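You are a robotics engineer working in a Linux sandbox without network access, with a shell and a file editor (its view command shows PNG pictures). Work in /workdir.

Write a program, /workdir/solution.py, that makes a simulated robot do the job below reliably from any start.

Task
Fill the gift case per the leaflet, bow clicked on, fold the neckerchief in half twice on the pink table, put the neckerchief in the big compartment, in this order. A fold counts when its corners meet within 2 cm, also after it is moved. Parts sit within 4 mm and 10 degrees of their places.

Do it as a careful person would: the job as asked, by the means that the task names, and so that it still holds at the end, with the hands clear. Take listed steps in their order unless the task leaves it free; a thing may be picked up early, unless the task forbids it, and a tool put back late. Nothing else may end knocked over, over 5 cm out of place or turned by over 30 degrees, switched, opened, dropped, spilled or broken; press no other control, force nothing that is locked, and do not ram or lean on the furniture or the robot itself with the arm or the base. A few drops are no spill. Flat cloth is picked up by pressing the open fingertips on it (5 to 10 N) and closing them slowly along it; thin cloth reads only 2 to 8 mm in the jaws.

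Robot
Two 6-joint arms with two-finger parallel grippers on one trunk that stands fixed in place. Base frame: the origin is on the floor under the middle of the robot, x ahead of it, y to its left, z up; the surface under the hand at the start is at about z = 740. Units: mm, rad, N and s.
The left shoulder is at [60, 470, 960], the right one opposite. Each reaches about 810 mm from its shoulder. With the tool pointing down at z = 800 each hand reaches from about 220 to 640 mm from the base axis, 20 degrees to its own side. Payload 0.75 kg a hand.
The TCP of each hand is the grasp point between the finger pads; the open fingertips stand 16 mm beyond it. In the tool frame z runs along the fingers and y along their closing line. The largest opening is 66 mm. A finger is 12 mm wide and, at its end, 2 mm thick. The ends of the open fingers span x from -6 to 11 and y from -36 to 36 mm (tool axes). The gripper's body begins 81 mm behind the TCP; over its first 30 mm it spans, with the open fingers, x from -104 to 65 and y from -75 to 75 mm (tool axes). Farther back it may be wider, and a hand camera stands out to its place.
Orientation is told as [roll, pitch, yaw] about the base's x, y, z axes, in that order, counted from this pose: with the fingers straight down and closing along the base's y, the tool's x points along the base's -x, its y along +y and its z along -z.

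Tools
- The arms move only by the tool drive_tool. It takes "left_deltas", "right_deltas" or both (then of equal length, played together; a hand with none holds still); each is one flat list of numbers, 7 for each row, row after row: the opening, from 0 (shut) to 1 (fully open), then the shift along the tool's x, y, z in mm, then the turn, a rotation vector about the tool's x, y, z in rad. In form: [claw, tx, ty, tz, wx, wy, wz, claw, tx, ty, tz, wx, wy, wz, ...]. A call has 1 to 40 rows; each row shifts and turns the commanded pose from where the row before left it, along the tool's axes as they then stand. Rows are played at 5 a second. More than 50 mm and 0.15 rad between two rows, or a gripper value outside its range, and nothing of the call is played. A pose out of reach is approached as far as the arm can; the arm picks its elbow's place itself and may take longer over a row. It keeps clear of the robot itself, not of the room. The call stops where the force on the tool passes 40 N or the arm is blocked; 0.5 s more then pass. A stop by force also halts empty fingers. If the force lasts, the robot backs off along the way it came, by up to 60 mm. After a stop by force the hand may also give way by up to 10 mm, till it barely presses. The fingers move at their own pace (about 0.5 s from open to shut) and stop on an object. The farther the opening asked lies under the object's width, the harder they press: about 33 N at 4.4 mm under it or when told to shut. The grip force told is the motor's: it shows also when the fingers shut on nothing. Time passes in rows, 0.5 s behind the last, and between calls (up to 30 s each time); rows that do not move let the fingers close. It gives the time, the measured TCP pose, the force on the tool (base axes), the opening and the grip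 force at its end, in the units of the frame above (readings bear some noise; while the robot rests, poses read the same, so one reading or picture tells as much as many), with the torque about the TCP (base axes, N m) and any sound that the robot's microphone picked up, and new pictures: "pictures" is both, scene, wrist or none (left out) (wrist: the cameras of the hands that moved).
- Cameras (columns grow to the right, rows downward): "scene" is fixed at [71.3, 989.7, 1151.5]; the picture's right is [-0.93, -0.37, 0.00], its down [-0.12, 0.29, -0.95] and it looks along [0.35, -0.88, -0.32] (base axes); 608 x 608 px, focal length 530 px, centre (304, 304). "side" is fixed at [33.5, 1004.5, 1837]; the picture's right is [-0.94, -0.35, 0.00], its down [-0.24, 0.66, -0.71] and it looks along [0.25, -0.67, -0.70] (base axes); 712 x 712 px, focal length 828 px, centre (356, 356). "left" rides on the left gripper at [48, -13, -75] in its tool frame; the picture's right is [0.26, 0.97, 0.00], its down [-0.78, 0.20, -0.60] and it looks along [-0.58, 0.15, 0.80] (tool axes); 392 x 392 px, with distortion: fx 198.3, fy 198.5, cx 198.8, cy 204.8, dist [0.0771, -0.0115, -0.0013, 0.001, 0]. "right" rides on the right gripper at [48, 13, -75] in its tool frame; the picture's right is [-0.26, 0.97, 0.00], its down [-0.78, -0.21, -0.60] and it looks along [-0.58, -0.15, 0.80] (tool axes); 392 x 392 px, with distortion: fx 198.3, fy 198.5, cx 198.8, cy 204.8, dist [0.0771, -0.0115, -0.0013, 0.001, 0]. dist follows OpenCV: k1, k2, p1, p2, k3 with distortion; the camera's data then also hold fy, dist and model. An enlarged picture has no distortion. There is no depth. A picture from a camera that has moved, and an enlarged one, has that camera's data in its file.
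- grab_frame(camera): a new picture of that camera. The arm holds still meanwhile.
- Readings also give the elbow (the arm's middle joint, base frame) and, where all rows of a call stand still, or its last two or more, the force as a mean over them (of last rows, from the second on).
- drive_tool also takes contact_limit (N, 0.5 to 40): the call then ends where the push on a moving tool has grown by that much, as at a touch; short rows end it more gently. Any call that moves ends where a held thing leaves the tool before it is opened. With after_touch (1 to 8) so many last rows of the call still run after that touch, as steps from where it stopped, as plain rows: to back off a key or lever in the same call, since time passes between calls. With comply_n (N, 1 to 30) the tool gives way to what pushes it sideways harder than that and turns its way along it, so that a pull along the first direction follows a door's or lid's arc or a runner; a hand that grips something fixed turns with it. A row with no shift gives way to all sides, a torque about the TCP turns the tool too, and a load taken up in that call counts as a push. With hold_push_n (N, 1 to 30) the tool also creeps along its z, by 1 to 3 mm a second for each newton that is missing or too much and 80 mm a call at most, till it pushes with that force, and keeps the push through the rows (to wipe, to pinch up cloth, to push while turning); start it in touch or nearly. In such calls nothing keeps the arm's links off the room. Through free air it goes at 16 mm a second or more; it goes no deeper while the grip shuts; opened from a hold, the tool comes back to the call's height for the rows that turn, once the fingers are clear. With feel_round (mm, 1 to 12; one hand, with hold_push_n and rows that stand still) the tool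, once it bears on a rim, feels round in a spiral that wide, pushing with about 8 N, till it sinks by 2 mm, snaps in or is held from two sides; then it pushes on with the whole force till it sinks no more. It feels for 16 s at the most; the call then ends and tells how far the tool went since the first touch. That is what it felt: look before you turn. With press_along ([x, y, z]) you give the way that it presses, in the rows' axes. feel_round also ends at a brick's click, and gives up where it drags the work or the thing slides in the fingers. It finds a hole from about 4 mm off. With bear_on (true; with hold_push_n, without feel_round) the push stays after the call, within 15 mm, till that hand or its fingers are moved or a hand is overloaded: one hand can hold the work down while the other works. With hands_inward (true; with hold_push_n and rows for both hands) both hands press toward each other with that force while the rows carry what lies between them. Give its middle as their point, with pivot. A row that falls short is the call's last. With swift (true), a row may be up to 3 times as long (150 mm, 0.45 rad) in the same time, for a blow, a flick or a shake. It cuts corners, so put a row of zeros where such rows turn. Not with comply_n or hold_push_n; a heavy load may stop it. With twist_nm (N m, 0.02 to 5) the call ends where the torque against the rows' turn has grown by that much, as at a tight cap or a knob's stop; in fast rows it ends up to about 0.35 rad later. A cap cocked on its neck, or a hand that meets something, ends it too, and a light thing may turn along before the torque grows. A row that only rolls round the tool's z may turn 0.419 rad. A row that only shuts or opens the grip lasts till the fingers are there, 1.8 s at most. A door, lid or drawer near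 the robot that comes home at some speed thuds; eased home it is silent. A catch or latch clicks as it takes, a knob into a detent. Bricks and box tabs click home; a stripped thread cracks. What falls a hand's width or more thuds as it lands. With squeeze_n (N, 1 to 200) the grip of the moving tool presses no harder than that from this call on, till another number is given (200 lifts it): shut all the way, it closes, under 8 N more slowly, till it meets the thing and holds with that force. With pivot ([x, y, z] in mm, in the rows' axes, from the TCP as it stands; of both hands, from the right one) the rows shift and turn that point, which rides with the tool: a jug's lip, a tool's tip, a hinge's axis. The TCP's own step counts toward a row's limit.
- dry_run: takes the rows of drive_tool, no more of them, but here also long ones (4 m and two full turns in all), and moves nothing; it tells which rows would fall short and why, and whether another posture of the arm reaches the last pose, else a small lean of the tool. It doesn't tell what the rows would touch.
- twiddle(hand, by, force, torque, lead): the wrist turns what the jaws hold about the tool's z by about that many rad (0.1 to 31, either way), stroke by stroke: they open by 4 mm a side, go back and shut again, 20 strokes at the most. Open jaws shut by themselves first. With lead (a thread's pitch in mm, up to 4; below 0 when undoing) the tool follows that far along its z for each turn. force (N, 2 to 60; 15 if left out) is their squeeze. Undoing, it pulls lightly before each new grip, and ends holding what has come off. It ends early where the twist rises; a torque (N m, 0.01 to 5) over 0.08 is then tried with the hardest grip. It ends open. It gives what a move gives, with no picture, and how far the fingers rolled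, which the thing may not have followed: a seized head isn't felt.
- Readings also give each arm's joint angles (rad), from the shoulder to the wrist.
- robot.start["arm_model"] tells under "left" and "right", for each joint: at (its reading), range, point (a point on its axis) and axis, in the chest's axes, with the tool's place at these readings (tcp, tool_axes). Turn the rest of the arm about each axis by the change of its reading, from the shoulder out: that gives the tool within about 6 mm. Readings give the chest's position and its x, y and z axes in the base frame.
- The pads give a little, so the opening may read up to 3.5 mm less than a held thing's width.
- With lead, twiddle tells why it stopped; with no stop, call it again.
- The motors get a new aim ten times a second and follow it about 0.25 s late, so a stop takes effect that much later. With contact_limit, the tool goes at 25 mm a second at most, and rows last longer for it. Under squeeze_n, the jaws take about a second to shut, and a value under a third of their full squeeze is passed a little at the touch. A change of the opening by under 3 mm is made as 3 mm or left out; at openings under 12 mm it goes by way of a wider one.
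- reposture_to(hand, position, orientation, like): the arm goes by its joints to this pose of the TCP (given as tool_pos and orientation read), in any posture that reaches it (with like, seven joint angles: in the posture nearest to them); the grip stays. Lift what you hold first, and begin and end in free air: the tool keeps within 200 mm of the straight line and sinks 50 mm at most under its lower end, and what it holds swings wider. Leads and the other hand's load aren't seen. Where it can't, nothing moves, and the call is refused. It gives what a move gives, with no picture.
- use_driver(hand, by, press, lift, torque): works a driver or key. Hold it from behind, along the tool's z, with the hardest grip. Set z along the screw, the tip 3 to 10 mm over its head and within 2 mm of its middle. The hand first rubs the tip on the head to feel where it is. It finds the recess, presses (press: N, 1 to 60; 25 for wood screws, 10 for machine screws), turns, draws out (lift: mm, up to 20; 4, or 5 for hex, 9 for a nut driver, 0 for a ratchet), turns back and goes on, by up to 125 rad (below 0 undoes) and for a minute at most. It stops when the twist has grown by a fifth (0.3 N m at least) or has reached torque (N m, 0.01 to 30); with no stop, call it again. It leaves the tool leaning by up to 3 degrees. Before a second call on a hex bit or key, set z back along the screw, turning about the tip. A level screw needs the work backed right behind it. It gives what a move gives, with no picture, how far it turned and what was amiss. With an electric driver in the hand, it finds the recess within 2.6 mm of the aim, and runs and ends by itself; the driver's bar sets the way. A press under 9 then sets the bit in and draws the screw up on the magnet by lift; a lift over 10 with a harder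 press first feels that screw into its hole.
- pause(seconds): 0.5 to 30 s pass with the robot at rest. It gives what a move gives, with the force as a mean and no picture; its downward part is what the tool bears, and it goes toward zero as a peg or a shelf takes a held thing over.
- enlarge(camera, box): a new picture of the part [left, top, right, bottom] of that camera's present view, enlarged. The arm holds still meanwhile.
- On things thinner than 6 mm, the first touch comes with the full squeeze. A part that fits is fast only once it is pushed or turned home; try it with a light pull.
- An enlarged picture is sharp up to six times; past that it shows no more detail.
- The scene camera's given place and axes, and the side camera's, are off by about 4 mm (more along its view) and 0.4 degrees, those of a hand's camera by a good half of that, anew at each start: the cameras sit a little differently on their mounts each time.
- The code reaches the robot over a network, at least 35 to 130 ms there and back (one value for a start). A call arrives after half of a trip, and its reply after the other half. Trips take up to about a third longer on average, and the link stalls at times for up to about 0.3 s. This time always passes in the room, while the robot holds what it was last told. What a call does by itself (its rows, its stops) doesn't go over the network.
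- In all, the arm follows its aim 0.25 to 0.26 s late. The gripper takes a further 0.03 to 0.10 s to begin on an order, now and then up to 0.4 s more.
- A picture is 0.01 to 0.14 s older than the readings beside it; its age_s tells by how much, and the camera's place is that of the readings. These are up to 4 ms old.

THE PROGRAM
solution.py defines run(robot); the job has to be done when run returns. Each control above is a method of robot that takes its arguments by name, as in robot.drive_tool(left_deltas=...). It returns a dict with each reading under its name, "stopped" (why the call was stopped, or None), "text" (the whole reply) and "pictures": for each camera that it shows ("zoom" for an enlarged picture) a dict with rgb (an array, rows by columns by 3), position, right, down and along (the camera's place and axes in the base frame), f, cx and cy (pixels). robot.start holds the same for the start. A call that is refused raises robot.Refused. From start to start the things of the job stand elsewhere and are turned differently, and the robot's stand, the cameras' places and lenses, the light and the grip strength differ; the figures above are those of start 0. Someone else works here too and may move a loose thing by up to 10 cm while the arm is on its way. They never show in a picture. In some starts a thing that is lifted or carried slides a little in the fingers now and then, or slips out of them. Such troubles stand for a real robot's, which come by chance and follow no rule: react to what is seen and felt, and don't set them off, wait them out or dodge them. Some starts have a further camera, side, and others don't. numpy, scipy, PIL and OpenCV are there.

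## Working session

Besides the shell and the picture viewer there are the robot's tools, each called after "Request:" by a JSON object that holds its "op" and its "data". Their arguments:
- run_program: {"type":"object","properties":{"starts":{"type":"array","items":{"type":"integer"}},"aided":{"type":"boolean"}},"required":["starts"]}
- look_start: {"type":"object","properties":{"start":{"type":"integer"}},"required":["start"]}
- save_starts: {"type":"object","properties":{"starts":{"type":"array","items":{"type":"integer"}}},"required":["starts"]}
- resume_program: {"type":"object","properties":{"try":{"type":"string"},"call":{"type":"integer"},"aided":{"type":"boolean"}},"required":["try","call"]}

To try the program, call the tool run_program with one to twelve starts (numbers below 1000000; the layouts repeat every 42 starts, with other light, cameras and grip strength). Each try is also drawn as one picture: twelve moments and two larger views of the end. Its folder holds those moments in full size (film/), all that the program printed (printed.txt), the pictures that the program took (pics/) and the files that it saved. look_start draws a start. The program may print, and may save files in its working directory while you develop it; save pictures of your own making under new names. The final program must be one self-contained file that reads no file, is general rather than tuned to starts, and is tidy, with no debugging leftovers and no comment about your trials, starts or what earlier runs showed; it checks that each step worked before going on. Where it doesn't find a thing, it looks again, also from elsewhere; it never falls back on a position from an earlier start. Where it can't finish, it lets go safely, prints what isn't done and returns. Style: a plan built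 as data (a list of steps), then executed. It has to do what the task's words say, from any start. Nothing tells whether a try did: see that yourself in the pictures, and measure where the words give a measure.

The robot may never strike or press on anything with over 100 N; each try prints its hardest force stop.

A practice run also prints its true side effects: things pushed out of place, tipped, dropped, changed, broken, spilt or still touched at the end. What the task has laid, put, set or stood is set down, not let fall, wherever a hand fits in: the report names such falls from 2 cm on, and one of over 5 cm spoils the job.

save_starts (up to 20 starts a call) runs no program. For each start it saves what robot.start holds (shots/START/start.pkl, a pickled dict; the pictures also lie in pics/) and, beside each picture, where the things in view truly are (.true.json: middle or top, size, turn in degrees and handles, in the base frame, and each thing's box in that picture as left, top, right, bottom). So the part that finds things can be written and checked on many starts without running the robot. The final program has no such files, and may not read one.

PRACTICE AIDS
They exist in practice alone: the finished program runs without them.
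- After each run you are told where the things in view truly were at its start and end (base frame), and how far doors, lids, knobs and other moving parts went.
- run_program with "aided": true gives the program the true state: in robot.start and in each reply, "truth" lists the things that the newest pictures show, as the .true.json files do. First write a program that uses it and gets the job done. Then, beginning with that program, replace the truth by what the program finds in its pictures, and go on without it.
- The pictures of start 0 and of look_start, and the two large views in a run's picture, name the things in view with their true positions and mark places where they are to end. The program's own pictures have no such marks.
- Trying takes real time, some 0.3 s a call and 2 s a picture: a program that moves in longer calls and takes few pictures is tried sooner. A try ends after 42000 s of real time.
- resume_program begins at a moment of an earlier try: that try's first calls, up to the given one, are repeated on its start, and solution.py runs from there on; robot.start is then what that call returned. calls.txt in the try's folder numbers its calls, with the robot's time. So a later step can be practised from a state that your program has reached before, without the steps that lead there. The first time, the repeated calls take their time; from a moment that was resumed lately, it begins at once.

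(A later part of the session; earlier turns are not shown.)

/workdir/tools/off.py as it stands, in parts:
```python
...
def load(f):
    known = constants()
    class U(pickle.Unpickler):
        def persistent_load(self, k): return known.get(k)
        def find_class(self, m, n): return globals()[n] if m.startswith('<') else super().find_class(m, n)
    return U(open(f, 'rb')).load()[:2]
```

```bash
cd /workdir && cat src/s5_arm.py src/s6_world.py src/s7_routes.py
```

```text
# ---------------------------------------------------------------------------------------------
# Moving an arm
# ---------------------------------------------------------------------------------------------

class Arm:
    """Drives one soft arm: each joint is aimed past its goal by its sag and its friction."""
    SAG = np.array([0, -0.0025, -0.0015, -0.024, -0.005, 0])
    PLAY = np.array([0.0018, 0.0023, 0.001, 0.0024, 0.003, 0.0025])
    PLAY_PER_LOAD = np.array([0, 0.0015, 0.0013, 0, 0.004, 0])
    GIVE = 0.0028  # rad for each N m

    def __init__(self, robot, belief, side):
        self.robot, self.side, self.sign, self.tool = robot, side, np.sign(SHOULDERS[side][1]), Tool(belief, side)
        self.hand = Node(belief, self.tool, np.eye(4), np.zeros(6), name=side + " hand")
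        self.grip, self.bias, self.held, self.heard = FULL_OPENING, np.zeros(6), None, ""
        self.read(robot.start)
        self.command, self.in_step = self.tool.joints, False

    def read(self, reply):
        if self.hand.shape is None or abs(reply[self.side + "_opening"] - self.tool.opening) > 0.05:
            self.hand.shape = fingers(reply[self.side + "_opening"])
        self.tool.read(reply)
        self.force = np.array(reply[self.side + "_ft_force"])  # DEV
        self.squeeze, self.posture = reply[self.side + "_finger_force"], list(reply[self.side + "_joint angles"])
        self.heard += str(reply.get("heard", ""))

    def pose(self):
        return self.tool.pose()

    def shapes(self):
        frames = self.tool.frames()
        return [(shape, frames[link]) for link, shape in [*ARM_SHAPES.items(), (5, self.hand.shape)]]

    def tip(self):
        return apply(self.pose(), FINGERTIP)

    def leeway(self, pose):
        """How far the joints are from their limits at that pose."""
        joints = self.tool.readings_at(pose)
        return min((joints - JOINT_MIN).min(), (JOINT_MAX - joints).min())

    def reaches(self, pose):
        return self.leeway(pose) > 0.03

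    def allowed(self, joints):
        """The nearest command that the robot takes: within the joints' ranges, and clear of its stand."""
        joints = np.clip(joints, JOINT_MIN - 0.1 * (JOINT_MIN > 0), JOINT_MAX)
        pose = link_frames(self.side, joints)[-1]
        lack = 22.5 - STAND.distances(apply(pose, RAIL)).min()
        return joints_for(self.side, frame((lack, 0, 0)) @ pose) if lack > 0 else joints

    def friction(self, joints):
        """The middle and half the width of the band of commands in which the joints stay there."""
        load = gravity_torques(link_frames(self.side, joints))
        return joints + self.bias + self.SAG * load, self.PLAY + self.PLAY_PER_LOAD * abs(load)

    def aims(self, path):
        """Commands that first take up the play and then lead the joints along the path."""
        middle, play = self.friction(self.tool.joints)
        lead, last, aims = np.clip((self.command - middle) / play, -1, 1), self.tool.joints, []
        for joints in path:
            lead = np.clip(lead + (joints - last) / 0.001, -1, 1)
            if not aims:
                aims.append(middle + 0.8 * lead * play)
            middle, play = self.friction(joints)
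            aims.append(middle + lead * play)
            last = joints
        return [self.allowed(aim) for aim in aims]

    def follow(self, path, grips=None, learn=0.0, **options):
        drive({self: path}, {self: grips}, learn, **options)

    def move(self, pose, step=8.0, learn=0.0, **options):
        """Goes in a straight line, by step mm a row."""
        self.follow([self.tool.readings_at(p) for p in line(self.pose(), pose, step)], learn=learn, **options)

    def settle(self, pose, tolerance=1.2, point=FINGERTIP, height=4.5):
        """Lines the point of the tool up over its goal.  It sinks with each try, to keep the play on one side."""
        for attempt in range(5):
            goal = within_reach(self, raised(pose, height * (1 - attempt / 4)))
            self.move(goal, learn=0.5 if attempt else 0.75)
            miss = apply(self.pose(), point) - apply(goal, point)
            if norm(miss * (1, 1, 0.5)) < tolerance * (1 + attempt / 5):
                break
        note("settle", attempt, miss, turn_of(self.pose() @ inv(goal)) * 1e3)  # DEV

    def bent(self, joints, force):
        """The joint readings to aim at so that the hand, held at these, pushes with the force."""
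        frames = link_frames(self.side, joints)
        axes, origins = joint_axes(frames)
        return joints + self.GIVE * np.cross(axes, frames[-1][:3, 3] - origins) @ force / 1000

    def push(self, force, path=None, grips=None):
        """Pushes on what the hand touches with the given force, and keeps that up along the poses of a path."""
        if path is None:
            self.follow([self.bent(self.tool.joints, share * force) for share in (0.4, 0.7, 1, 1)])
        else:
            self.follow([self.bent(self.tool.readings_at(pose), force) for pose in path], grips)

    def set_grip(self, opening, **options):
        self.grip = opening
        self.read(self.robot.drive_tool(**{self.side + "_deltas": [opening / FULL_OPENING] + [0] * 6}, **options))

    def resync(self):
        """Makes the robot's commanded pose, which drifts from ours, equal to it again; in free air only."""
        command = np.clip(self.friction(self.tool.joints)[0] - self.bias, JOINT_MIN, JOINT_MAX)
        pose = link_frames(self.side, command)[-1]
        angles = Rotation.from_matrix((pose @ TOOL_DOWN)[:3, :3]).as_euler("xyz")
        with contextlib.suppress(self.robot.Refused):
            self.read(self.robot.reposture_to(hand=self.side, position=pose[:3, 3].tolist(),
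                                              orientation=angles.tolist(), like=self.posture))
            self.command, self.bias, self.in_step = command, np.zeros(6), True


def drive(paths, grips, learn=0.0, **options):
    """Plays equally long paths of joint readings on one or both arms, with an opening for each step if given.

    learn is how much of the final miss goes into the arms' bias.
    """
    rows = {arm: [] for arm in paths}
    for k, aims in enumerate(zip(*[arm.aims(path) for arm, path in paths.items()])):
        legs = [[link_frames(arm.side, joints)[-1] for joints in (arm.command, aim)] for arm, aim in zip(paths, aims)]
        count = max(len(line(*leg, 48, 0.145)) for leg in legs)
        for arm, aim, (start, end) in zip(paths, aims, legs):
            arm.command = aim
            if k and grips.get(arm) is not None:
                arm.grip = grips[arm][k - 1]
            shift, turn = (inv(start) @ end)[:3, 3] / count, turn_of(inv(start) @ end) / count
            rows[arm] += [[arm.grip / FULL_OPENING, *apply(frame(turn=-turn * i), shift), *turn] for i in range(count)]
    play(rows, **options)
    for arm, path in paths.items():
        arm.bias = np.clip(arm.bias + learn * (path[-1] - arm.tool.joints), -0.025, 0.025)


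def play(rows, **options):
    """Sends equally many rows of drive_tool to one or both arms."""
    robot, count = next((arm.robot, len(own)) for arm, own in rows.items())
    for first in range(0, count, 40):
        deltas = {arm.side + "_deltas": np.ravel(own[first:first + 40]).tolist() for arm, own in rows.items()}
        reply = robot.drive_tool(**deltas, **options)
        for arm in rows:
            arm.grip = deltas[arm.side + "_deltas"][-7] * FULL_OPENING
            arm.read(reply)
        record(reply)  # DEV
        for arm in rows:
            if arm.side + " hand out of reach" in reply["text"]:
                arm.command, arm.in_step = arm.friction(arm.tool.joints)[0], False
        short = max(map(float, re.findall(r"short by ([\d.]+) mm", reply["text"])), default=0)
        if reply["stopped"] or "now the measured one" in reply["text"] or short > 12:
            for arm in rows:
                arm.command, arm.in_step = arm.tool.joints, False
            raise (Slipped if "left the tool" in reply["text"] else Trouble)("the arm was stopped")


# ---------------------------------------------------------------------------------------------
# The workplace as the robot knows it
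# ---------------------------------------------------------------------------------------------

def surface_points(shape, spacing):
    """Points along all edges of a shape."""
    starts, ends = shape.points[shape.edges[:, 0]], shape.points[shape.edges[:, 1]]
    points = np.vstack([np.linspace(a, b, int(norm(b - a) / spacing) + 2) for a, b in zip(starts, ends)])
    return points[np.unique((points / (spacing / 2)).round(), axis=0, return_index=True)[1]]


ARM_POINTS = {link: surface_points(ARM_SHAPES[link], 18) for link in (3, 5)}
FINGER_POINTS = surface_points(fingers(20), 9)


def hand_at(tip, yaw, lean=0.0, towards=None):
    """A tool pose by its fingertips' place; with lean they point out along the heading towards."""
    towards = yaw if towards is None else towards
    return frame(tip, (0, 0, towards)) @ frame(turn=(0, -lean, 0)) @ yawed(yaw - towards) @ TOOL_DOWN @ frame(-FINGERTIP)


class World:
    def __init__(self, robot):
        self.robot, self.belief, self.dice = robot, Belief(), np.random.default_rng(0)
        self.arms = {side: Arm(robot, self.belief, side) for side in SHOULDERS}
        self.cameras, self.balances, self.first_views = {}, {}, {}
        self.case, self.cloth, self.racks, self.parts, self.things = None, None, [], [], []
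        for name, picture in robot.start["pictures"].items():
            self.add_camera(name, picture)
        self.fixed_cameras = [name for name in self.cameras if name not in self.arms]

    def add_camera(self, name, picture):
        axes = Rotation.from_matrix(np.array([picture[key] for key in ("right", "down", "along")]).T)
        pose = frame(picture["position"], axes.as_rotvec())
        if name in self.arms:
            tool = self.arms[name].tool
            camera = Node(self.belief, tool, inv(tool.pose()) @ pose, (2.5, 2, 3.5, 0.004, 0.004, 0.004), name=name)
        else:
            camera = Node(self.belief, None, pose, (6, 6, 6, 0.006, 0.006, 0.006), name=name)
        view = View(picture, camera)
        pixels = view.project(block(np.arange(230, 700, 10), np.arange(-450, 450, 10), [TABLE_Z]))
        colours = sample(view.rgb, pixels[view.shows(pixels)][None])[0]
        pink = (abs(tint(colours) - COLOURS["table"][0]) < (0.13, 0.18, 0.6)).all(1)
        self.cameras[name] = camera
        self.balances[name] = TABLE_RGB / np.median(colours[pink], 0) if pink.sum() > 50 else np.ones(3)
        self.first_views[name] = View(picture, camera, self.balances[name], self.arm_shapes())

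    def other(self, arm):
        return next(other for other in self.arms.values() if other is not arm)

    def add(self, name, shape):
        return Node(self.belief, None, np.eye(4), np.zeros(6), shape, name)

    def forget(self, node):
        self.things = [thing for thing in self.things if thing is not node]

    def scene(self, without=None):
        """The things on the table and the furniture, as (shape, pose)."""
        return [(TABLE, np.eye(4)), (STAND, np.eye(4))] + [(node.shape, node.pose()) for node in self.things
                                                           if node is not without]

    def arm_shapes(self):
        return [entry for arm in self.arms.values() for entry in arm.shapes()]

    def develop(self, name, picture):
        """A view in which the known things have their usual brightness."""
        view = View(picture, self.cameras[name], self.balances[name], self.arm_shapes())
        pixels = view.grid(24)
        colours, tints = cast(view, self.scene() + view.arms, pixels)[3], sample(view.tints, pixels[None])[0]
        excess = [0.0] * 10
        for colour, weight in (("table", 4), ("cream", 2), ("rack", 1), ("wood", 1), ("purple", 1)):
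            misses = tints[colours == colour] - COLOURS[colour][0]
            excess += list(misses[norm(misses[:, :2], axis=1) < 0.12, 2]) * weight
        return View(picture, view.camera, self.balances[name] * np.exp(-1.1 * np.median(excess)), view.arms)

    def picture(self, name, points=None):
        """A new view from a camera, enlarged round the given points; None if it can't show them."""
        camera, whole = self.cameras[name], self.first_views[name]
        if points is None:
            return self.develop(name, self.robot.grab_frame(camera=name)["pictures"][name])
        pixels = whole.project(apply(whole.pose @ inv(camera.pose()), points))
        if not whole.shows(pixels).any():
            return None
        pixels = np.clip(pixels, 0, whole.size)
        width = int(np.clip(np.ptp(pixels, axis=0).max() * 1.1 + 16, whole.size[0] / 6, whole.size.min()))
        corner = np.clip((pixels.min(0) + pixels.max(0) - width) / 2, 0, whole.size - width).astype(int)
        reply = self.robot.enlarge(camera=name, box=[*corner.tolist(), *(corner + width).tolist()])
        return self.develop(name, reply["pictures"]["zoom"])

    def pictures(self, arm, points=None):
        views = [self.picture(name, points) for name in self.fixed_cameras + [arm.side]]
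        return [view for view in views if view]

    def fit(self, views, node, need=0.5):
        return fit(views, node, self.scene(node), self.dice, need)

    def choose(self, node, views, guesses, enough=np.inf):
        """Keeps the best confirmed of the guesses (bonus, pose or None for the present one, spread)."""
        before = best = (UNSEEN + 0.08, self.belief.mean, self.belief.cov, node.parent, node.anchor)
        for bonus, pose, spread in guesses:
            self.belief.mean, self.belief.cov = before[1].copy(), before[2].copy()
            node.parent, node.anchor = before[3:]
            if pose is None:
                node.loosen(spread)
            else:
                node.put(None, pose, spread)
            share = self.fit(views, node, 0)
            note("candidate", node.name, node.pose()[:3, 3], bonus, share)  # DEV
            if share > UNSEEN and bonus + share > best[0]:
                best = (bonus + share, self.belief.mean, self.belief.cov, node.parent, node.anchor)
            if best[0] > enough:
                break
        _, self.belief.mean, self.belief.cov, node.parent, node.anchor = best
        return best is not before

    def identify(self, node, views, candidates, spread):
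        """Puts the node at one of the candidates (score, pose), if the views confirm it."""
        least = max([0.04] + [0.5 * score for score, _ in candidates])
        guesses = [(0.5 * score - 0.05, pose, spread) for score, pose in candidates if score > least]
        found = self.choose(node, views, guesses)
        if found and node not in self.things:
            self.things.append(node)
        return found

    def track(self, node, views, spread, scales=(1, 4, 4, 12)):
        """Measures a node again that has likely moved by the spread, but maybe by much more."""
        return self.choose(node, views, [(-0.03 * np.log(scale), None, np.multiply(spread, scale))
                                         for scale in scales], 0.7)


# ---------------------------------------------------------------------------------------------
# Finding a way
# ---------------------------------------------------------------------------------------------

class Room:
    """What one arm has to keep clear of."""

    def __init__(self, world, arm, ignore=(), alone=False):
        self.arm = arm
        solids = [(shape, np.eye(4)) for shape in (TABLE, STAND) if shape not in ignore]
        solids += [(node.shape, node.pose()) for node in world.things if node not in ignore and node is not arm.held]
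        if not alone:
            solids += world.other(arm).shapes()
        self.solids = [(shape, inv(pose)) for shape, pose in solids]

    def gap(self, points, enough=30.0):
        gap = enough
        for shape, inverse in self.solids:
            local = apply(inverse, points)
            local = local[((local > shape.low - gap) & (local < shape.high + gap)).all(1)]
            if len(local):
                gap = min(gap, shape.distances(local).min())
        return gap

    def arm_gap(self, pose):
        return self.gap(arm_points(self.arm, pose))


def arm_points(arm, pose):
    """Points on the forearm and on the hand's body."""
    frames = link_frames(arm.side, joints_for(arm.side, pose))
    return np.vstack([apply(frames[link], points) for link, points in ARM_POINTS.items()])


def finger_points(opening):
    return FINGER_POINTS + np.sign(FINGER_POINTS) * (0, opening / 2 - 10, 0)


def distance(arm, pose):
    return norm((pose[:3, 3] - SHOULDERS[arm.side])[:2])


def nearer_arm(world, pose):
    return min(world.arms.values(), key=lambda arm: distance(arm, pose))


def within_reach(arm, pose):
    """The pose, shifted level towards or away from the shoulder as little as it takes."""
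    outwards = unit((pose[:3, 3] - LINKS[5, 2] * pose[:3, 2] - SHOULDERS[arm.side]) * (1, 1, 0))
    for shift in sorted(range(-400, 200, 5), key=abs):
        if arm.reaches(frame(outwards * shift) @ pose):
            return frame(outwards * shift) @ pose
    raise Trouble("out of reach")


def route(arm, goal, load, height, tuck):
    """Poses that lift the load to the height, swing it over, tucked in by so many mm, and lower it."""
    def lifted(pose):
        return raised(pose, max(0, TABLE_Z + height - apply(pose, load)[:, 2].min()))

    start = arm.pose()
    ends = [within_reach(arm, lifted(pose)) for pose in (start, goal)]
    first, last = (joints_for(arm.side, pose) for pose in ends)
    count = int(max(norm(ends[1][:3, 3] - ends[0][:3, 3]) / 35, abs(last - first).max() / 0.13, tuck / 12)) + 1
    swing = []
    for share in np.arange(1, count) / count:
        pose = link_frames(arm.side, first + (last - first) * share)[-1]
        inwards = unit((SHOULDERS[arm.side] - pose[:3, 3]) * (1, 1, 0))
        swing.append(within_reach(arm, lifted(frame(inwards * tuck * np.sin(np.pi * share)) @ pose)))
    return line(start, ends[0], 22) + swing + ends[1:] + line(ends[1], goal, 18)


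def travel(world, arm, goal):
    """Takes the hand to the goal, over and round whatever is in the way."""
    room, load = Room(world, arm), finger_points(max(arm.grip, arm.tool.opening))
    if arm.held:
        load = np.r_[load, apply(arm.held.local(), surface_points(arm.held.shape, 12))]

    def clearance(pose):
        return min(room.gap(apply(pose, load)), room.arm_gap(pose))

    wanted, routes = min(14, clearance(arm.pose()) - 1, clearance(goal) - 1), []
    lowest = 0 if norm((goal - arm.pose())[:2, 3]) < 20 else 62
    for tuck, height in itertools.product((0, 70, 140), (lowest, 90, 118, 170)):
        poses = route(arm, goal, load, height, tuck)
        routes.append((min(map(clearance, poses)), poses))
        if routes[-1][0] >= wanted:
            break
    gap, poses = max(routes, key=lambda entry: entry[0])
    if gap < min(wanted, 3) - 2:
        raise Trouble("no free way for the arm")
    arm.follow([arm.tool.readings_at(pose) for pose in poses])


def park(world, arm):
    rest = hand_at(SHOULDERS[arm.side] * (1, 1.25, 1) + (250, 0, 0), 0)
    if norm(arm.pose()[:3, 3] - rest[:3, 3]) > 60:
        travel(world, arm, rest)


def make_way(world, arm):
    if not world.other(arm).held:
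        park(world, world.other(arm))
```

```bash
cd /workdir && cat tools/calls.py; grep -n "" runs/175_start156/calls.txt | sed -n '132,152p' | cut -c1-160; python3 tools/calls.py 175_start156 134 149 | cut -c1-330; grep -v candidate runs/175_start156/out.txt | tail -42 | head -22 | cut -c1-160
```

```text
import pickle,sys,numpy as np
log=pickle.load(open('runs/%s/log.pkl'%sys.argv[1],'rb'))
for i in range(int(sys.argv[2]),int(sys.argv[3])):
    n,k,r=log[i]
    if 'left_opening' not in r:
        t=[u for u in r.get('truth') or [] if u['name']=='neckerchief']
        if t: print(i,n,np.array(t[0]['own_corners'])[:,2].astype(int)); 
        continue
    rows={s[0]:(len(k[s])//7,round(k[s][0]*66,1),round(k[s][-7]*66,1)) for s in k if s.endswith('deltas')}
    print(i,r['time_s'],n[:5],rows,k.get('squeeze_n',''),'L',r['left_opening'],r['left_finger_force'],'z',r['left_tool_pos'][2],'R',r['right_opening'],r['right_finger_force'],(r['stopped'] or '')[:50])
132:132 239.9 s drive_tool
133:133 239.9 s grab_frame
134:134 240.1 s grab_frame
135:135 241.6 s drive_tool
136:136 242.8 s drive_tool
137:137 243.8 s drive_tool
138:138 245.4 s drive_tool
139:139 247.0 s drive_tool
140:140 248.6 s drive_tool
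141:141 250.0 s drive_tool
142:142 251.4 s drive_tool
143:143 253.0 s drive_tool
144:144 254.6 s drive_tool
145:145 257.7 s drive_tool
146:146 259.3 s drive_tool
147:147 261.8 s drive_tool
148:148 263.1 s drive_tool
149:149 264.3 s drive_tool
150:150 267.0 s drive_tool
151:151 269.0 s drive_tool
152:152 269.8 s reposture_to
134 grab_frame [742 746 740 740]
135 241.6 drive {'r': (4, 34.0, 34.0), 'l': (4, 34.0, 34.0)}  L 33.9 0.1 z 794.1 R 33.8 0.1 
136 242.8 drive {'r': (3, 34.0, 34.0)}  L 33.9 0.1 z 793.7 R 33.8 0.0 
137 243.8 drive {'r': (2, 34.0, 34.0)}  L 33.9 0.1 z 793.7 R 33.8 0.0 
138 245.4 drive {'r': (5, 34.0, 34.0)}  L 33.9 0.1 z 793.7 R 34.2 1.2 
139 247.0 drive {'r': (5, 34.0, 34.0)}  L 33.9 0.0 z 793.7 R 34.6 2.4 
140 248.6 drive {'l': (5, 34.0, 34.0)}  L 33.9 0.0 z 776.2 R 34.6 2.1 
141 250.0 drive {'l': (4, 34.0, 34.0)}  L 33.9 0.1 z 783.0 R 34.6 1.9 
142 251.4 drive {'l': (4, 34.0, 34.0)}  L 33.9 0.1 z 789.3 R 34.6 2.1 
143 253.0 drive {'l': (5, 34.0, 34.0)}  L 33.9 0.2 z 778.5 R 34.6 2.0 
144 254.6 drive {'l': (5, 34.0, 34.0)}  L 33.9 0.1 z 787.0 R 34.6 1.8 
145 257.7 drive {'l': (12, 34.0, 34.0)}  L 33.9 0.1 z 766.7 R 34.6 2.2 
146 259.3 drive {'l': (5, 34.0, 34.0)}  L 33.9 0.0 z 760.9 R 34.4 1.9 
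147 261.8 drive {'r': (14, 34.0, 0.0), 'l': (14, 34.0, 0.0)} 200 L 1.8 9.4 z 761.3 R 2.6 2.9 stopped in row 10 (right hand): the force on the t
148 263.1 drive {'l': (2, 0.0, 0.0), 'r': (2, 0.0, 0.0)}  L 1.8 9.3 z 780.1 R 1.8 33.1 
110 STAGE [-14.7 -10.8] 3.84
114 settle 0 [-0.2  0.3  2. ] [1.5 4.4 1.3]
118 touch right [ 1.7 -0.4  1.4] [ 3.9 -4.6 -3.7] [ 0.8 -0.8  6.2]
123 STAGE [-2.1 -0.4] 0.42
128 CORNER right [[-1,-1,0]]
136 CORNER left [[-1,0,0]]
139 settle 1 [ 0.1 -0.2 -0.3] [-2.5 -3.   1.9]
143 touch right [-0.5  0.2  0.3] [-4.1 -1.8  4.7] [ 1.3  1.  18.3]
144 settle 0 [ 0.2  0.5 -0.4] [0.  5.4 3.1]
147 touch left [ 1.  -0.2  1.8] [0.4 0.6 3.6] [ 0.1  2.1 13.8]
147 CHECKPOINT press1 90
150 SHUT [(1.8, 14.6), (1.6, 11.6)]
154 STOP ['stopped in row 7 (left hand): the held thing left the tool; the commanded pose is now the measured one']
154 CARRY STOP [1.8, 0.0]
155 UPr1 [[-2,-13,7]]
161 RETRY pinch
182 settle 2 [-0.1 -0.6 -0.2] [-0.4  1.4  4.8]
184 touch right [0.7 0.5 1.6] [ 2.8 -1.6  7. ] [-1.7 -0.4  7.8]
196 settle 1 [1.3 0.2 0.3] [ 6.5 -2.   1. ]
199 touch right [-0.4  0.8  1.7] [3.5 2.8 0.8] [1.8 0.1 7.9]
211 settle 1 [-0.6 -0.3 -0.4] [-5.  -5.7  1.7]
215 touch right [0.1 0.7 1.7] [-1.7 -2.5 -0.5] [-0.9  0.4  6.3]
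```

```bash
cd /workdir && cat src/s2_shapes.py | sed -n 60,155p; cat src/s1_geometry.py | sed -n 70,126p
```

```text
            hull = ConvexHull(points)
            _, firsts, faces = np.unique(hull.equations.round(5) + 0.0, axis=0, return_index=True,
                                         return_inverse=True)
            faces = faces.ravel() + len(planes)
            self.first_planes.append(len(planes))
            planes += list(hull.equations[firsts])
            for (face, corner), other in np.ndenumerate(hull.neighbors):
                if faces[face] < faces[other]:
                    ends = np.delete(hull.simplices[face], corner) + first_point
                    edges.append([*ends, faces[face], faces[other], solid])
            first_point += len(points)
        self.planes, self.edges = np.array(planes), np.array(edges)

    def distances(self, points):
        """From each point to each solid; negative inside, too small off its corners."""
        return np.maximum.reduceat(points @ self.planes[:, :3].T + self.planes[:, 3], self.first_planes, 1)

    def cast(self, origin, rays):
        """How far each ray goes till it meets a solid, and which one that is."""
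        slopes = rays @ self.planes[:, :3].T + 1e-12
        reach = -(self.planes[:, :3] @ origin + self.planes[:, 3]) / slopes
        enter = np.maximum.reduceat(np.where(slopes < 0, reach, -np.inf), self.first_planes, 1)
        leave = np.minimum.reduceat(np.where(slopes > 0, reach, np.inf), self.first_planes, 1)
        enter[(enter >= leave) | (enter <= 0)] = np.inf
        return enter.min(1), enter.argmin(1)


def centred(x, y, z):
    return block((-x / 2, x / 2), (-y / 2, y / 2), (-z / 2, z / 2))


def sheet(length, width):
    return Shape([(centred(length, width, 1.1) + 0.55 * UP, "purple")])


def bottle(liquid, cap):
    return Shape([(turned([(19, -45), (19, 12.5), (12, 20)]), liquid),
                  (turned([(12.4, 20), (12.4, 42.5), (11.7, 44.3), (10, 45)]), cap)])


def petal(profile, width, eighths):
    """A flat solid from (radius, height) pairs, turned by so many eighths of a circle."""
    return apply(yawed(eighths * np.pi / 4), [(r, y, z) for r, z in profile for y in (-width / 2, width / 2)])


def fingers(opening):
    """Both fingers in the tool frame."""
    blade = np.vstack([block((-0.65, 9.7), (0, 0.25), (16,)), block((20.1,), (3.7, 22.5), (-35,)),
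                       block((-25.9,), (7, 11), (-55,))])
    knuckle = np.vstack([block((21.4 + 7.1 * np.cos(a),), (9.6, 25), (-48.8 + 7.1 * np.sin(a),))
                         for a in np.radians([-10, 20, 50, 80, 110, 150, 200])])
    root = np.vstack([block((28.2,), (9.1, 26), (-49.8,)), block((-29,), (6, 25), (-55, -70)),
                      block((23,), (9.1, 27), (-70,))])
    return Shape([((points + (0, opening / 2, 0)) * (1, side, 1), colour) for side in (1, -1)
                  for points, colour in ((blade, "black"), (knuckle, "black"), (root, None))])


# The case's frame lies on the table under its middle; x points to the wall with pin and clip.
FLOOR, RIM, PIN_X, CLIP_Y = 6.0, 36.0, 138.6, -60.0
CASE = Shape([(block((-135, 135), (-100, 100), (0, FLOOR)), "cream"),
              (wall((-142, -135), (-107, 107), RIM, 2.5), "wood"), (wall((135, 142), (-107, 107), RIM, 2.5), "wood"),
              (wall((-142, 142), (-107, -100), RIM, 2.5), "wood"), (wall((-142, 142), (100, 107), RIM, 2.5), "wood"),
              (turned([(2.5, RIM), (2.5, 43), (1.5, 44)], (PIN_X, 0), 12), "gold"),
              (block((135, 142), (-89, -31), (RIM, 50)), "gold")]
             + [(block((-135, -131), (y + 2.4 * s, y + 5.4 * s), (FLOOR, 34)), "wood")
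                for y in (-50, 0, 50) for s in (1, -1)]
             + [(block((-79 + 2.9 * s, -79 + 5.9 * s), (96 * end, 100 * end), (FLOOR, 34)), "wood")
                for end in (1, -1) for s in (1, -1)])
LONG_RACK = Shape([(block((-110, 110), (-18, 18), (0, 18)), "rack")])
SHORT_RACK = Shape([(block((-34, 34), (-66, 66), (0, 18)), "rack")])
LEVELS = {CASE: FLOOR, LONG_RACK: 18, SHORT_RACK: 18}  # where a part that falls on them comes to rest
LEAFLET = Shape([(np.vstack([block((0, 5), (-210, 210), (0,)), block((122, 127), (-210, 210), (265,))]), "paper"),
                 (np.vstack([block((8, 193), (-170, 170), (0,)), block((118,), (-170, 170), (230,))]), None)])
LEAFLET_FOOT = Shape([(block((0, 16), (-210, 210), (0, 10)), "paper")])
TABLE = Shape([(block((205, 955), (-900, 900), (TABLE_Z - 40, TABLE_Z)), "table")])
STAND = Shape([(block((-300, 160), (-700, 700), (760, 840)), None)])

# Each loose part's frame lies in its middle.
LONG_DIVIDER = Shape([(centred(199, 5, 38), "ply")]
                     + [(block((x - 5.4, x + 5.4), (2.5 * face, 6.5 * face), (-19, 9)), "wood")
                        for x in (-50, 0, 50) for face in (1, -1)])
SHORT_DIVIDER = Shape([(centred(53, 4, 38), "ply")])
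CLOTH = sheet(340, 340)
CARD = Shape([(centred(50, 2, 42), "card")])
BOW = Shape([(turned([(8.1, -12), (8.1, 0)]), "red")]
            + [(petal([(3, 1.5), (12.5, -1.9), (16.5, -0.4), (19.2, 2.6), (17.8, 5), (13.4, 4.7)], 8.2, k), "red")
               for k in range(8)]
            + [(petal([(3, 0), (14.4, 0.4), (15.4, 9.6), (13.9, 13), (7.8, 14.8), (0, 9.8)], 0.6, k + 0.5), "red")
               for k in range(8)])

# The rail that the fingers run on, and the arm's bulk, by the link that carries it.
RAIL = block((-20, 20), (-75, 75), (-70, -85, -100))
ARM_SHAPES = {1: Shape([(block((-35, 35), (-50, 50), (-120, 80)), None), (block((-20, 20), (-25, 25), (0, 300)), None)]),
              3: Shape([(block((-28, 28), (-48, 48), (-25, 110)), None), (block((-24, 24), (-30, 30), (110, 315)), None)]),
              5: Shape([(block((-33, 33), (-80, 80), (-102, -70)), None), (block((-28, 28), (-32, 32), (-205, -102)), None),
                        (block((-118, -25), (-26, 26), (-148, -97)), None), (block((49, 70), (-25, 25), (-102, -76)), None)])}
def unit(vector):
    return vector / (norm(vector, axis=-1, keepdims=True) + 1e-12)


def best_of(options, merit, enough):
    """The first option whose merit is enough, or else the best."""
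    rated = []
    for option in options:
        rated.append((merit(option), option))
        if rated[-1][0] >= enough:
            break
    return max(rated, key=lambda entry: entry[0])[1]


def between(start, end, count):
    """Evenly spaced poses after start, up to end."""
    shift, turn = end[:3, 3] - start[:3, 3], turn_of(inv(start) @ end)
    return [frame(shift * k / count) @ start @ frame(turn=turn * k / count) for k in range(1, count + 1)]


def line(start, end, step, turn_step=0.1):
    shift, turn = end[:3, 3] - start[:3, 3], turn_of(inv(start) @ end)
    return between(start, end, int(max(norm(shift) / step, norm(turn) / turn_step)) + 1)


def link_frames(side, joints):
    frames = [frame(SHOULDERS[side])]
    for link, axis, angle in zip(LINKS, AXES, joints):
        frames.append(frames[-1] @ frame(link, axis * angle))
    return frames[1:]


def joints_for(side, pose):
    """Elbow-up joint angles for a tool pose; beyond reach the arm comes out straight."""
    wrist = pose[:3, 3] - LINKS[5, 2] * pose[:3, 2] - SHOULDERS[side]
    upper, fore, crank = norm(LINKS[2]), LINKS[4, 2], np.arctan2(LINKS[2, 0], LINKS[2, 2])
    bend = np.arccos(np.clip((wrist @ wrist - upper ** 2 - fore ** 2) / (2 * upper * fore), -1, 1))
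    waist = heading(wrist)
    shoulder = (np.arctan2(norm(wrist[:2]), wrist[2]) - crank
                - np.arctan2(fore * np.sin(bend), upper + fore * np.cos(bend)))
    elbow = bend + crank
    rest = (yawed(waist) @ frame(turn=(0, shoulder + elbow, 0))).T @ pose
    return np.array([waist, shoulder, elbow, heading(rest[:, 2]), np.arccos(np.clip(rest[2, 2], -1, 1)),
                     np.arctan2(rest[2, 1], -rest[2, 0])])


def joint_axes(frames):
    return np.array([f[:3, :3] @ axis for f, axis in zip(frames, AXES)]), np.array([f[:3, 3] for f in frames])


def gravity_torques(frames):
    axes, origins = joint_axes(frames)
    torques = np.zeros(6)
    for link, mass, centre in ((1, 0.8, (20, 0, 220)), (3, 0.7, (0, 0, 170)), (5, 0.9, (-10, 0, -110))):
        arms = apply(frames[link], centre) - origins
        torques[:link + 1] += (9.81e-3 * mass * (arms[:, 0] * axes[:, 1] - arms[:, 1] * axes[:, 0]))[:link + 1]
    return torques
```

```bash
cd /workdir && python3 - <<'E'
import pickle,numpy as np
log=pickle.load(open('runs/175_start156/log.pkl','rb'))
for i in list(range(84,94))+list(range(135,149)):
    n,k,r=log[i]
    if 'left_opening' not in r: continue
    t=r['text'].split('\n')
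    print(i,n[:5],r['left_tool_pos'],np.round(r['left_joint angles'],2).tolist(),r['left_ft_force'],'R',r['right_tool_pos'],np.round(r['right_joint angles'],2).tolist(),r['right_ft_force'])
    print('    ',t[0][:300])
E
```

```text
84 drive [266.0, -167.2, 777.9] [1.23, 1.12, 0.0, 0.71, 0.11, 0.88, -0.29] [0.3, 1.1, 1.4] R [294.5, -472.1, 766.1] [-0.02, 0.17, 0.0, 2.61, 0.05, 0.27, 1.48] [1.2, -0.7, 1.6]
     time_s: 138.4
85 drive [266.0, -167.2, 777.9] [1.23, 1.12, 0.0, 0.71, 0.11, 0.88, -0.29] [0.2, 0.3, -0.3] R [293.0, -471.6, 765.2] [-0.02, 0.17, 0.0, 2.61, 0.04, 0.26, 1.48] [0.6, -0.3, 1.8]
     time_s: 139.4
86 drive [266.0, -167.2, 777.9] [1.23, 1.12, 0.0, 0.71, 0.11, 0.88, -0.29] [0.0, 0.5, 1.0] R [292.4, -471.5, 756.8] [-0.02, 0.21, 0.0, 2.62, 0.07, 0.23, 1.46] [-2.2, 0.4, 9.5]
     time_s: 141.0
87 drive [266.0, -167.2, 777.9] [1.23, 1.12, 0.0, 0.71, 0.11, 0.88, -0.29] [-0.4, 1.5, 1.1] R [292.3, -471.5, 756.7] [-0.02, 0.21, 0.0, 2.62, 0.05, 0.22, 1.48] [1.3, 1.0, 18.3]
     time_s: 142.6
88 drive [266.7, -168.5, 766.4] [1.24, 1.14, 0.0, 0.71, 0.09, 0.85, -0.28] [-1.2, 5.0, 2.0] R [292.3, -471.5, 756.7] [-0.02, 0.21, 0.0, 2.62, 0.05, 0.22, 1.48] [0.9, 0.0, 18.3]
     time_s: 143.7
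89 drive [267.3, -169.8, 760.5] [1.24, 1.16, 0.0, 0.7, 0.08, 0.84, -0.3] [-2.6, 11.0, 8.3] R [292.3, -471.6, 756.6] [-0.02, 0.21, 0.0, 2.62, 0.05, 0.22, 1.48] [1.4, -0.6, 15.8]
     time_s: 145.3
90 drive [267.3, -169.9, 760.4] [1.24, 1.16, 0.0, 0.7, 0.09, 0.84, -0.29] [0.1, 2.1, 13.8] R [292.3, -471.6, 756.7] [-0.02, 0.21, 0.0, 2.62, 0.05, 0.22, 1.48] [1.6, 0.8, 19.1]
     time_s: 146.9
91 drive [266.8, -172.6, 761.4] [1.28, 1.14, 0.0, 0.74, -0.09, 0.78, -0.21] [-0.7, -2.5, 5.5] R [296.6, -472.4, 757.8] [-0.02, 0.2, 0.0, 2.66, 0.1, 0.11, 1.43] [-4.7, 0.1, 21.5]
     time_s: 150.3
92 drive [268.0, -173.2, 761.3] [1.28, 1.14, 0.0, 0.75, -0.1, 0.77, -0.21] [0.2, -5.5, 8.6] R [296.6, -472.4, 757.8] [-0.02, 0.2, 0.0, 2.66, 0.1, 0.11, 1.43] [-3.0, -1.3, 20.5]
     time_s: 151.7
93 drive [275.0, -172.5, 787.7] [1.22, 1.15, 0.0, 0.63, 0.11, 0.93, -0.3] [-2.6, 6.9, 1.4] R [298.7, -467.2, 782.0] [0.0, 0.12, 0.0, 2.57, 0.03, 0.39, 1.52] [0.9, 0.1, -0.3]
     time_s: 154.3
135 drive [263.9, -191.5, 794.1] [1.24, 1.13, 0.0, 0.68, 0.15, 0.78, -0.31] [-3.2, 7.3, 0.7] R [267.4, -459.0, 781.0] [-0.04, 0.06, 0.0, 2.69, 0.28, 0.34, 1.25] [1.5, -0.5, 1.3]
     time_s: 241.6
136 drive [263.8, -191.7, 793.7] [1.24, 1.13, 0.0, 0.68, 0.15, 0.79, -0.31] [-2.6, 9.1, 1.7] R [266.7, -460.4, 767.2] [-0.04, 0.12, 0.0, 2.7, 0.37, 0.24, 1.15] [0.6, 0.2, 1.3]
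     time_s: 242.8
137 drive [263.8, -191.7, 793.7] [1.24, 1.13, 0.0, 0.68, 0.15, 0.79, -0.31] [-2.9, 8.3, 1.5] R [264.3, -461.5, 764.0] [-0.03, 0.14, 0.0, 2.7, 0.33, 0.24, 1.2] [-0.5, -0.1, 1.7]
     time_s: 243.8
138 drive [263.8, -191.7, 793.7] [1.24, 1.13, 0.0, 0.68, 0.15, 0.79, -0.31] [-2.3, 8.3, 0.5] R [265.1, -461.7, 756.5] [-0.03, 0.18, 0.0, 2.7, 0.4, 0.19, 1.12] [-6.9, -2.1, 28.4]
     time_s: 245.4
139 drive [263.8, -191.7, 793.7] [1.24, 1.13, 0.0, 0.68, 0.15, 0.79, -0.31] [-2.9, 8.3, 0.7] R [265.1, -462.0, 756.5] [-0.03, 0.18, 0.0, 2.7, 0.39, 0.2, 1.13] [-4.6, -1.0, 21.5]
     time_s: 247.0
140 drive [267.0, -189.0, 776.2] [1.24, 1.16, 0.0, 0.69, 0.12, 0.76, -0.31] [-2.8, 7.8, 0.9] R [265.1, -461.9, 756.5] [-0.03, 0.18, 0.0, 2.7, 0.39, 0.2, 1.13] [-5.3, -0.7, 22.5]
     time_s: 248.6
141 drive [263.8, -192.9, 783.0] [1.25, 1.14, 0.0, 0.69, 0.12, 0.75, -0.3] [1.6, -4.1, -2.1] R [265.1, -461.9, 756.5] [-0.03, 0.18, 0.0, 2.7, 0.39, 0.2, 1.13] [-4.5, 0.7, 23.4]
     time_s: 250.0
142 drive [264.5, -196.4, 789.3] [1.25, 1.14, 0.0, 0.67, 0.12, 0.75, -0.3] [0.0, -0.6, -0.6] R [265.1, -461.9, 756.5] [-0.03, 0.18, 0.0, 2.7, 0.39, 0.2, 1.13] [-5.0, 0.0, 21.5]
     time_s: 251.4
143 drive [265.5, -195.7, 778.5] [1.25, 1.17, 0.0, 0.65, 0.12, 0.75, -0.3] [-1.3, 1.8, 0.0] R [265.1, -461.9, 756.5] [-0.03, 0.18, 0.0, 2.7, 0.39, 0.2, 1.13] [-4.8, -1.6, 21.9]
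     time_s: 253.0
144 drive [255.5, -197.8, 787.0] [1.26, 1.13, 0.0, 0.71, 0.11, 0.72, -0.29] [4.1, -9.8, -2.8] R [265.1, -461.9, 756.5] [-0.03, 0.18, 0.0, 2.7, 0.39, 0.2, 1.13] [-4.7, -1.2, 24.3]
     time_s: 254.6
145 drive [264.7, -191.9, 766.7] [1.25, 1.19, 0.0, 0.64, 0.12, 0.78, -0.31] [-3.2, 7.3, 2.0] R [265.1, -461.9, 756.5] [-0.03, 0.18, 0.0, 2.7, 0.39, 0.2, 1.13] [-5.3, -1.3, 22.5]
     time_s: 257.7
146 drive [266.1, -192.5, 760.9] [1.25, 1.22, 0.0, 0.6, 0.11, 0.8, -0.31] [-3.1, 8.6, 5.0] R [265.1, -461.9, 756.5] [-0.03, 0.18, 0.0, 2.7, 0.39, 0.2, 1.13] [-4.5, -1.0, 21.3]
     time_s: 259.3
147 drive [265.9, -192.2, 761.3] [1.26, 1.19, 0.0, 0.67, 0.05, 0.73, -0.28] [-0.5, 2.4, 0.7] R [266.6, -463.4, 757.9] [-0.03, 0.16, 0.0, 2.73, 0.51, 0.14, 1.01] [0.2, -0.4, 5.9]
     time_s: 261.8
148 drive [266.7, -200.6, 780.1] [1.26, 1.14, 0.0, 0.73, 0.07, 0.64, -0.31] [3.7, -9.3, -3.0] R [266.8, -460.4, 757.1] [-0.03, 0.18, 0.0, 2.68, 0.33, 0.24, 1.2] [-1.0, -1.4, 5.6]
     time_s: 263.1
```

```bash
cd /workdir && sed -n 1,40p src/s1_geometry.py; cat src/sa_sight.py; cat src/sz_plan.py; cat tmp/q3.py
```

```text
"""Fill the gift case, fold the neckerchief twice and lay it in the big compartment.

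All things are known by shape and colour only.  Their places, and the errors of the arms and
cameras, are estimated together from outlines in the pictures.  Units: mm, rad, N.
"""
import contextlib
import copy
import functools
import itertools
import re

import cv2
import numpy as np
from numpy.linalg import inv, norm
from scipy.spatial import ConvexHull
from scipy.spatial.transform import Rotation

# ---------------------------------------------------------------------------------------------
# Geometry and kinematics
# ---------------------------------------------------------------------------------------------

TABLE_Z = 740.0
UP = np.array([0.0, 0.0, 1.0])
TOOL_DOWN = np.diag([-1.0, 1.0, -1.0, 1.0])
FINGERTIP = np.array([4.5, 0.0, 16.0])
FULL_OPENING = 66.0

SHOULDERS = {"left": np.array([60.0, 470.0, 960.0]), "right": np.array([60.0, -470.0, 960.0])}
LINKS = np.array([[0, 0, 0], [0, 0, 0], [59.5, 0, 300], [0, 0, 0], [0, 0, 300], [0, 0, 199.75]])
AXES = np.eye(3)[[2, 1, 1, 2, 1, 2]]
JOINT_MIN = np.array([-3.05, -1.81, 0.45, -3.05, 0.15, -3.05])
JOINT_MAX = np.array([3.05, 1.22, 2.9, 3.05, 2.19, 3.05])


class Trouble(Exception):
    """A step did not work out."""


class Slipped(Trouble):
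    """A move ended early, since something gave way between the fingers."""


# ---------------------------------------------------------------------------------------------
# Seeing the cloth.  In its frame the next crease runs along y and an open edge lies at -y.
# ---------------------------------------------------------------------------------------------

def closed(mask, size=11):
    disc = cv2.getStructuringElement(cv2.MORPH_ELLIPSE, (size, size))
    return cv2.morphologyEx(np.uint8(mask), cv2.MORPH_CLOSE, disc) > 0


def silhouette(world, views, level):
    """The points at that level which all views take for cloth, and those of them on its rim."""
    steps, centre = np.arange(-320, 321, 2.0), world.cloth.pose()[:3, 3]
    grid = np.stack(np.meshgrid(centre[0] + steps, centre[1] + steps, [level + 2]), -1)[:, :, 0]
    seen = free = np.zeros(grid.shape[:2], bool)
    for view in views:
        at = np.float32(view.project(grid))
        depth = np.minimum(cast(view, view.arms + world.scene(world.cloth)[1:], view.grid(130))[0], 1e4)
        depth = sample(cv2.erode(np.float32(depth.reshape(130, 130)), np.ones((3, 3))), at / view.size * 130 - 0.5)
        hidden = ~view.shows(at, 2) | (depth < 0.95 * norm(grid - view.pose[:3, 3], axis=2))
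        red, blue, _ = np.moveaxis(sample(view.tints, at), -1, 0)
        purple = (blue > 0.17) & (abs(red - 0.4) < 0.24) & ~hidden
        seen, free = seen | closed(purple), free | ~closed(purple | hidden)
    _, labels, stats, _ = cv2.connectedComponentsWithStats(cv2.morphologyEx(np.uint8(seen & ~free), cv2.MORPH_OPEN, None))
    mask = closed((labels > 0) & (stats[labels, cv2.CC_STAT_AREA] > 250), 61)
    draw_silhouette(views, grid, mask, free)  # DEV
    return grid[mask], grid[mask > cv2.erode(np.uint8(mask), None)]


def edge_of(rim, axis, sign, span):
    """The line through the rim's points on one side, within a span along it: (slope, offset)."""
    rim = rim[(rim[:, 1 - axis] > span[0]) & (rim[:, 1 - axis] < span[1]) & (sign * rim[:, axis] > 0)]
    if len(rim) < 6:
        raise Trouble("an edge of the neckerchief is hidden")
    along, out = rim[:, 1 - axis], rim[:, axis]
    edge = 0, np.median(out)
    for scale in (12, 6, 4, 4):
        edge = np.polyfit(along, out, 1, w=1 / (1 + ((out - np.polyval(edge, along)) / scale) ** 2))
    return edge


def outline_cloth(world, views):
    """Fits a rectangle to the folded cloth, by its open edge and the corners at that."""
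    cloth, (area, rim) = world.cloth, silhouette(world, views, TABLE_Z)
    if len(area) < 1500:
        raise Trouble("the neckerchief is not to be seen")
    centre, size, angle = cv2.minAreaRect(np.float32(area[:, :2]))
    poses = [frame((*centre, TABLE_Z), (0, 0, np.radians(angle) + k * QUARTER)) for k in range(4)
             if size[k % 2] > 0.65 * size[1 - k % 2]]
    pose = max(poses, key=lambda option: option[:3, 0] @ cloth.pose()[:3, 0])
    x, y, _ = apply(inv(pose), area).max(0)
    pose = pose @ yawed(np.clip(edge_of(apply(inv(pose), rim), 1, -1, (22 - x, x - 22))[0], -0.2, 0.2))
    own = apply(inv(pose), rim)
    span, spot = ((14 - y, 0.3 * y), 25 - y) if cloth.layers == 2 else ((-30, 45), 0)
    xs = [np.polyval(edge_of(own, 0, sign, span), spot) for sign in (-1, 1)]
    ys = [edge_of(own, 1, sign, (-45, 45))[1] for sign in (-1, 1)]
    cloth.put(None, pose @ frame((np.mean(xs), np.mean(ys), 0)), np.zeros(6))
    cloth.shape = sheet(np.ptp(xs), np.ptp(ys))
    note("OUTLINE", cloth.pose()[:2, 3], np.degrees(heading(cloth.pose()[:, 0])), 2 * cloth.shape.high[:2], np.array(size))  # DEV
    shares = np.ptp([xs, ys], axis=1) / (680 / cloth.layers, 170)
    if shares.min() < 0.65 or shares.max() > 1.15:
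        raise Trouble("the neckerchief does not lie folded in half")


def find_spread_cloth(world, arm):
    """Measures the cloth while it still lies spread out; its x is taken to point away from the robot."""
    cloth, arm.grip = world.cloth, FULL_OPENING
    make_way(world, arm)
    if cloth in world.things:
        travel(world, arm, within_reach(arm, hand_at(cloth.pose()[:3, 3] + (-40, 0, 190), 0)))
    views = world.pictures(arm, around(cloth, 30))
    if cloth not in world.things or not world.track(cloth, views, on_table(2, 0.01)):
        views = look_round(world, arm) + [world.picture(name) for name in world.fixed_cameras]
        candidates = TableMap(views, world.scene(cloth)[2:]).find(CLOTH, ["purple"], np.eye(4), spins(15, QUARTER))
        if not world.identify(cloth, views, candidates, on_table(8, 0.08)):
            raise Trouble("the neckerchief is not to be seen")
    if len(silhouette(world, views, TABLE_Z - 1)[0]) < 0.62 * 170 ** 2:
        raise Trouble("the neckerchief does not lie spread out")
    cloth.put(None, max((cloth.pose() @ yawed(angle) for angle in spins(4)), key=lambda pose: pose[0, 0]), on_table(2, 0.01))


def views_of_cloth(world, arm):
    """Pictures of the folded cloth from above both of its sides."""
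    make_way(world, arm)
    arm.grip = FULL_OPENING
    lookouts = [[world.cloth.pose() @ hand_at((0, way * y, 200), way * QUARTER, -0.25) for y in (-40, 80)]
                for way in (1, -1)]
    for pose in min(lookouts, key=lambda poses: sum(strain(arm, pose, 0) for pose in poses)):
        travel(world, arm, within_reach(arm, pose))
        yield world.picture(arm.side)


def look_at_cloth(world, arm):
    if world.cloth.layers == 1:
        find_spread_cloth(world, arm)
    else:
        outline_cloth(world, list(views_of_cloth(world, arm)))


def find_corner(world, arm, guess, way, behind=45):
    """The frame guess, shifted to the cloth's corner that points the given way (signs of x and y)."""
    own = apply(inv(guess), silhouette(world, [world.picture(arm.side)], TABLE_Z - 1)[0])[:, :2] * way
    own = own[((own > (-behind, -120)) & (own < 60)).all(1)]
    if len(own) < 40:
        raise Trouble("a corner of the neckerchief is not to be seen")
    own = own[norm(own - own[own.sum(1).argmax()], axis=1) < 28]
    return guess @ frame((*(np.percentile(own, 98, axis=0) + 1) * way, 0))




# ---------------------------------------------------------------------------------------------
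# The plan
# ---------------------------------------------------------------------------------------------

def in_case(x, y, height, yaw=0.0):
    return frame((x, y, FLOOR + height), (0, 0, yaw))


CELL_X = -108.25
ONE_END_FIRST = [(0, 2.5, 40, 0.06), (0, 2.5, 29, 0.06), (0, -0.8, 27, 0.06), (0, -0.8, 21, 0.015), (0, 0, 20, 0)]
ALONG_DIVIDER = [(-3, 0, 41), (-3, 0, 35), (1.4, 0, 33.5), (1.4, 0, 26), (0, 0, 21)]
INTO_CELL = [(0, 0, 42), (0, 0, 10)]
INTO_CLIP = [(0, 0, 16), (0, 0, 5)]
ONTO_PIN = [(0, 0, 11), (0, 0, 2)]
PLAN = [
    ("look round", survey, ()),
    ("draw the case near", draw_case_near, ()),
    ("long divider", fit_part, (LONG, Place(in_case(-79, 0, 19, QUARTER), ONE_END_FIRST, (1.5, 0.8)))),
    *[("short divider", fit_part, (SHORT, Place(in_case(CELL_X, y, 19), ALONG_DIVIDER, (0, 1.3))))
      for y in (50, 0, -50)],
    ("incense box", fit_part, (INCENSE, Place(in_case(CELL_X, -75.5, 39), INTO_CELL))),
    ("soap box", fit_part, (SOAP, Place(in_case(CELL_X, 75.5, 39), INTO_CELL))),
    ("amber oil bottle", fit_part, (AMBER, Place(in_case(CELL_X, -25, 45), INTO_CELL))),
    ("rose water bottle", fit_part, (ROSE, Place(in_case(CELL_X, 25, 45), INTO_CELL))),
    ("greeting card", fit_part, (GREETING, Place(in_case(PIN_X, CLIP_Y, 53, QUARTER), INTO_CLIP, (1.5, 0)))),
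    ("bow", fit_part, (RIBBON, Place(in_case(PIN_X, 0, 42), ONTO_PIN, (1.5, 1.5), clicks=True))),
    ("make room to fold", make_room_to_fold, ()),
    ("first fold", fold_cloth, (Fold(1, 34, {"left": 23, "right": 17}, (-11, -2), lead=4),)),
    ("swing the neckerchief round", swing_round, ()),
    ("second fold", fold_cloth, (Fold(2, 38, {"left": 21, "right": 19}, (-25.5, -9)),)),
    ("case back in its place", put_case_back, ()),
    ("neckerchief into the big compartment", stow_cloth, ()),
    ("neckerchief clear of the walls", centre_cloth, ()),
]
TRIES = 8


def carry_out(world, name, action, arguments):
    """Repeats a step till its own checks pass; tells whether they did."""
    for _ in range(TRIES):
        try:
            let_go(world)
            action(world, *arguments)
            return True
        except (Trouble, world.robot.Refused) as trouble:
            print(f"{name}: {trouble}")
            note("TROUBLE", trouble)  # DEV
    return False


def clear_hands(world):
    for arm in world.arms.values():
        park(world, arm)


def run(robot):
    world = World(robot)
    undone = list(itertools.dropwhile(lambda step: carry_out(world, *step), PLAN))
    carry_out(world, "take the hands clear", clear_hands, ())
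    print("Not done: " + ", ".join(name for name, _, _ in undone) if undone else "All done.")
exec(open('tools/off.py').read())
import sys
np.set_printoptions(precision=2,suppress=True,linewidth=200)
for d in sys.argv[1:]:
    d='runs/'+d
    log=pickle.load(open(d+'/log.pkl','rb')); t=open(d+'/out.txt').read()
    i=int(re.search(r'CHECKPOINT press1 (\d+)',t)[1])
    print(d, re.findall(r'PLACE.*',t)[0], [x for x in re.findall(r'touch right.*',t.split('CHECKPOINT press1')[0])][-1])
    for n,k,r in log[i:i+3]:
        if n!='drive_tool': continue
        pose=frame(r['right_tool_pos'], Rotation.from_euler('xyz', r['right_orientation']).as_rotvec()) @ TOOL_DOWN
        print('  ',joints_for('right',pose),np.array(r['right_tool_pos']),np.array(r['right_orientation']),r['right_ft_force'],r['right_opening'],'rail %.0f'%STAND.distances(apply(pose,RAIL)).min(), re.findall(r'[^\n]*(?:short|reach|clear)[^\n]*',r['text']))
```

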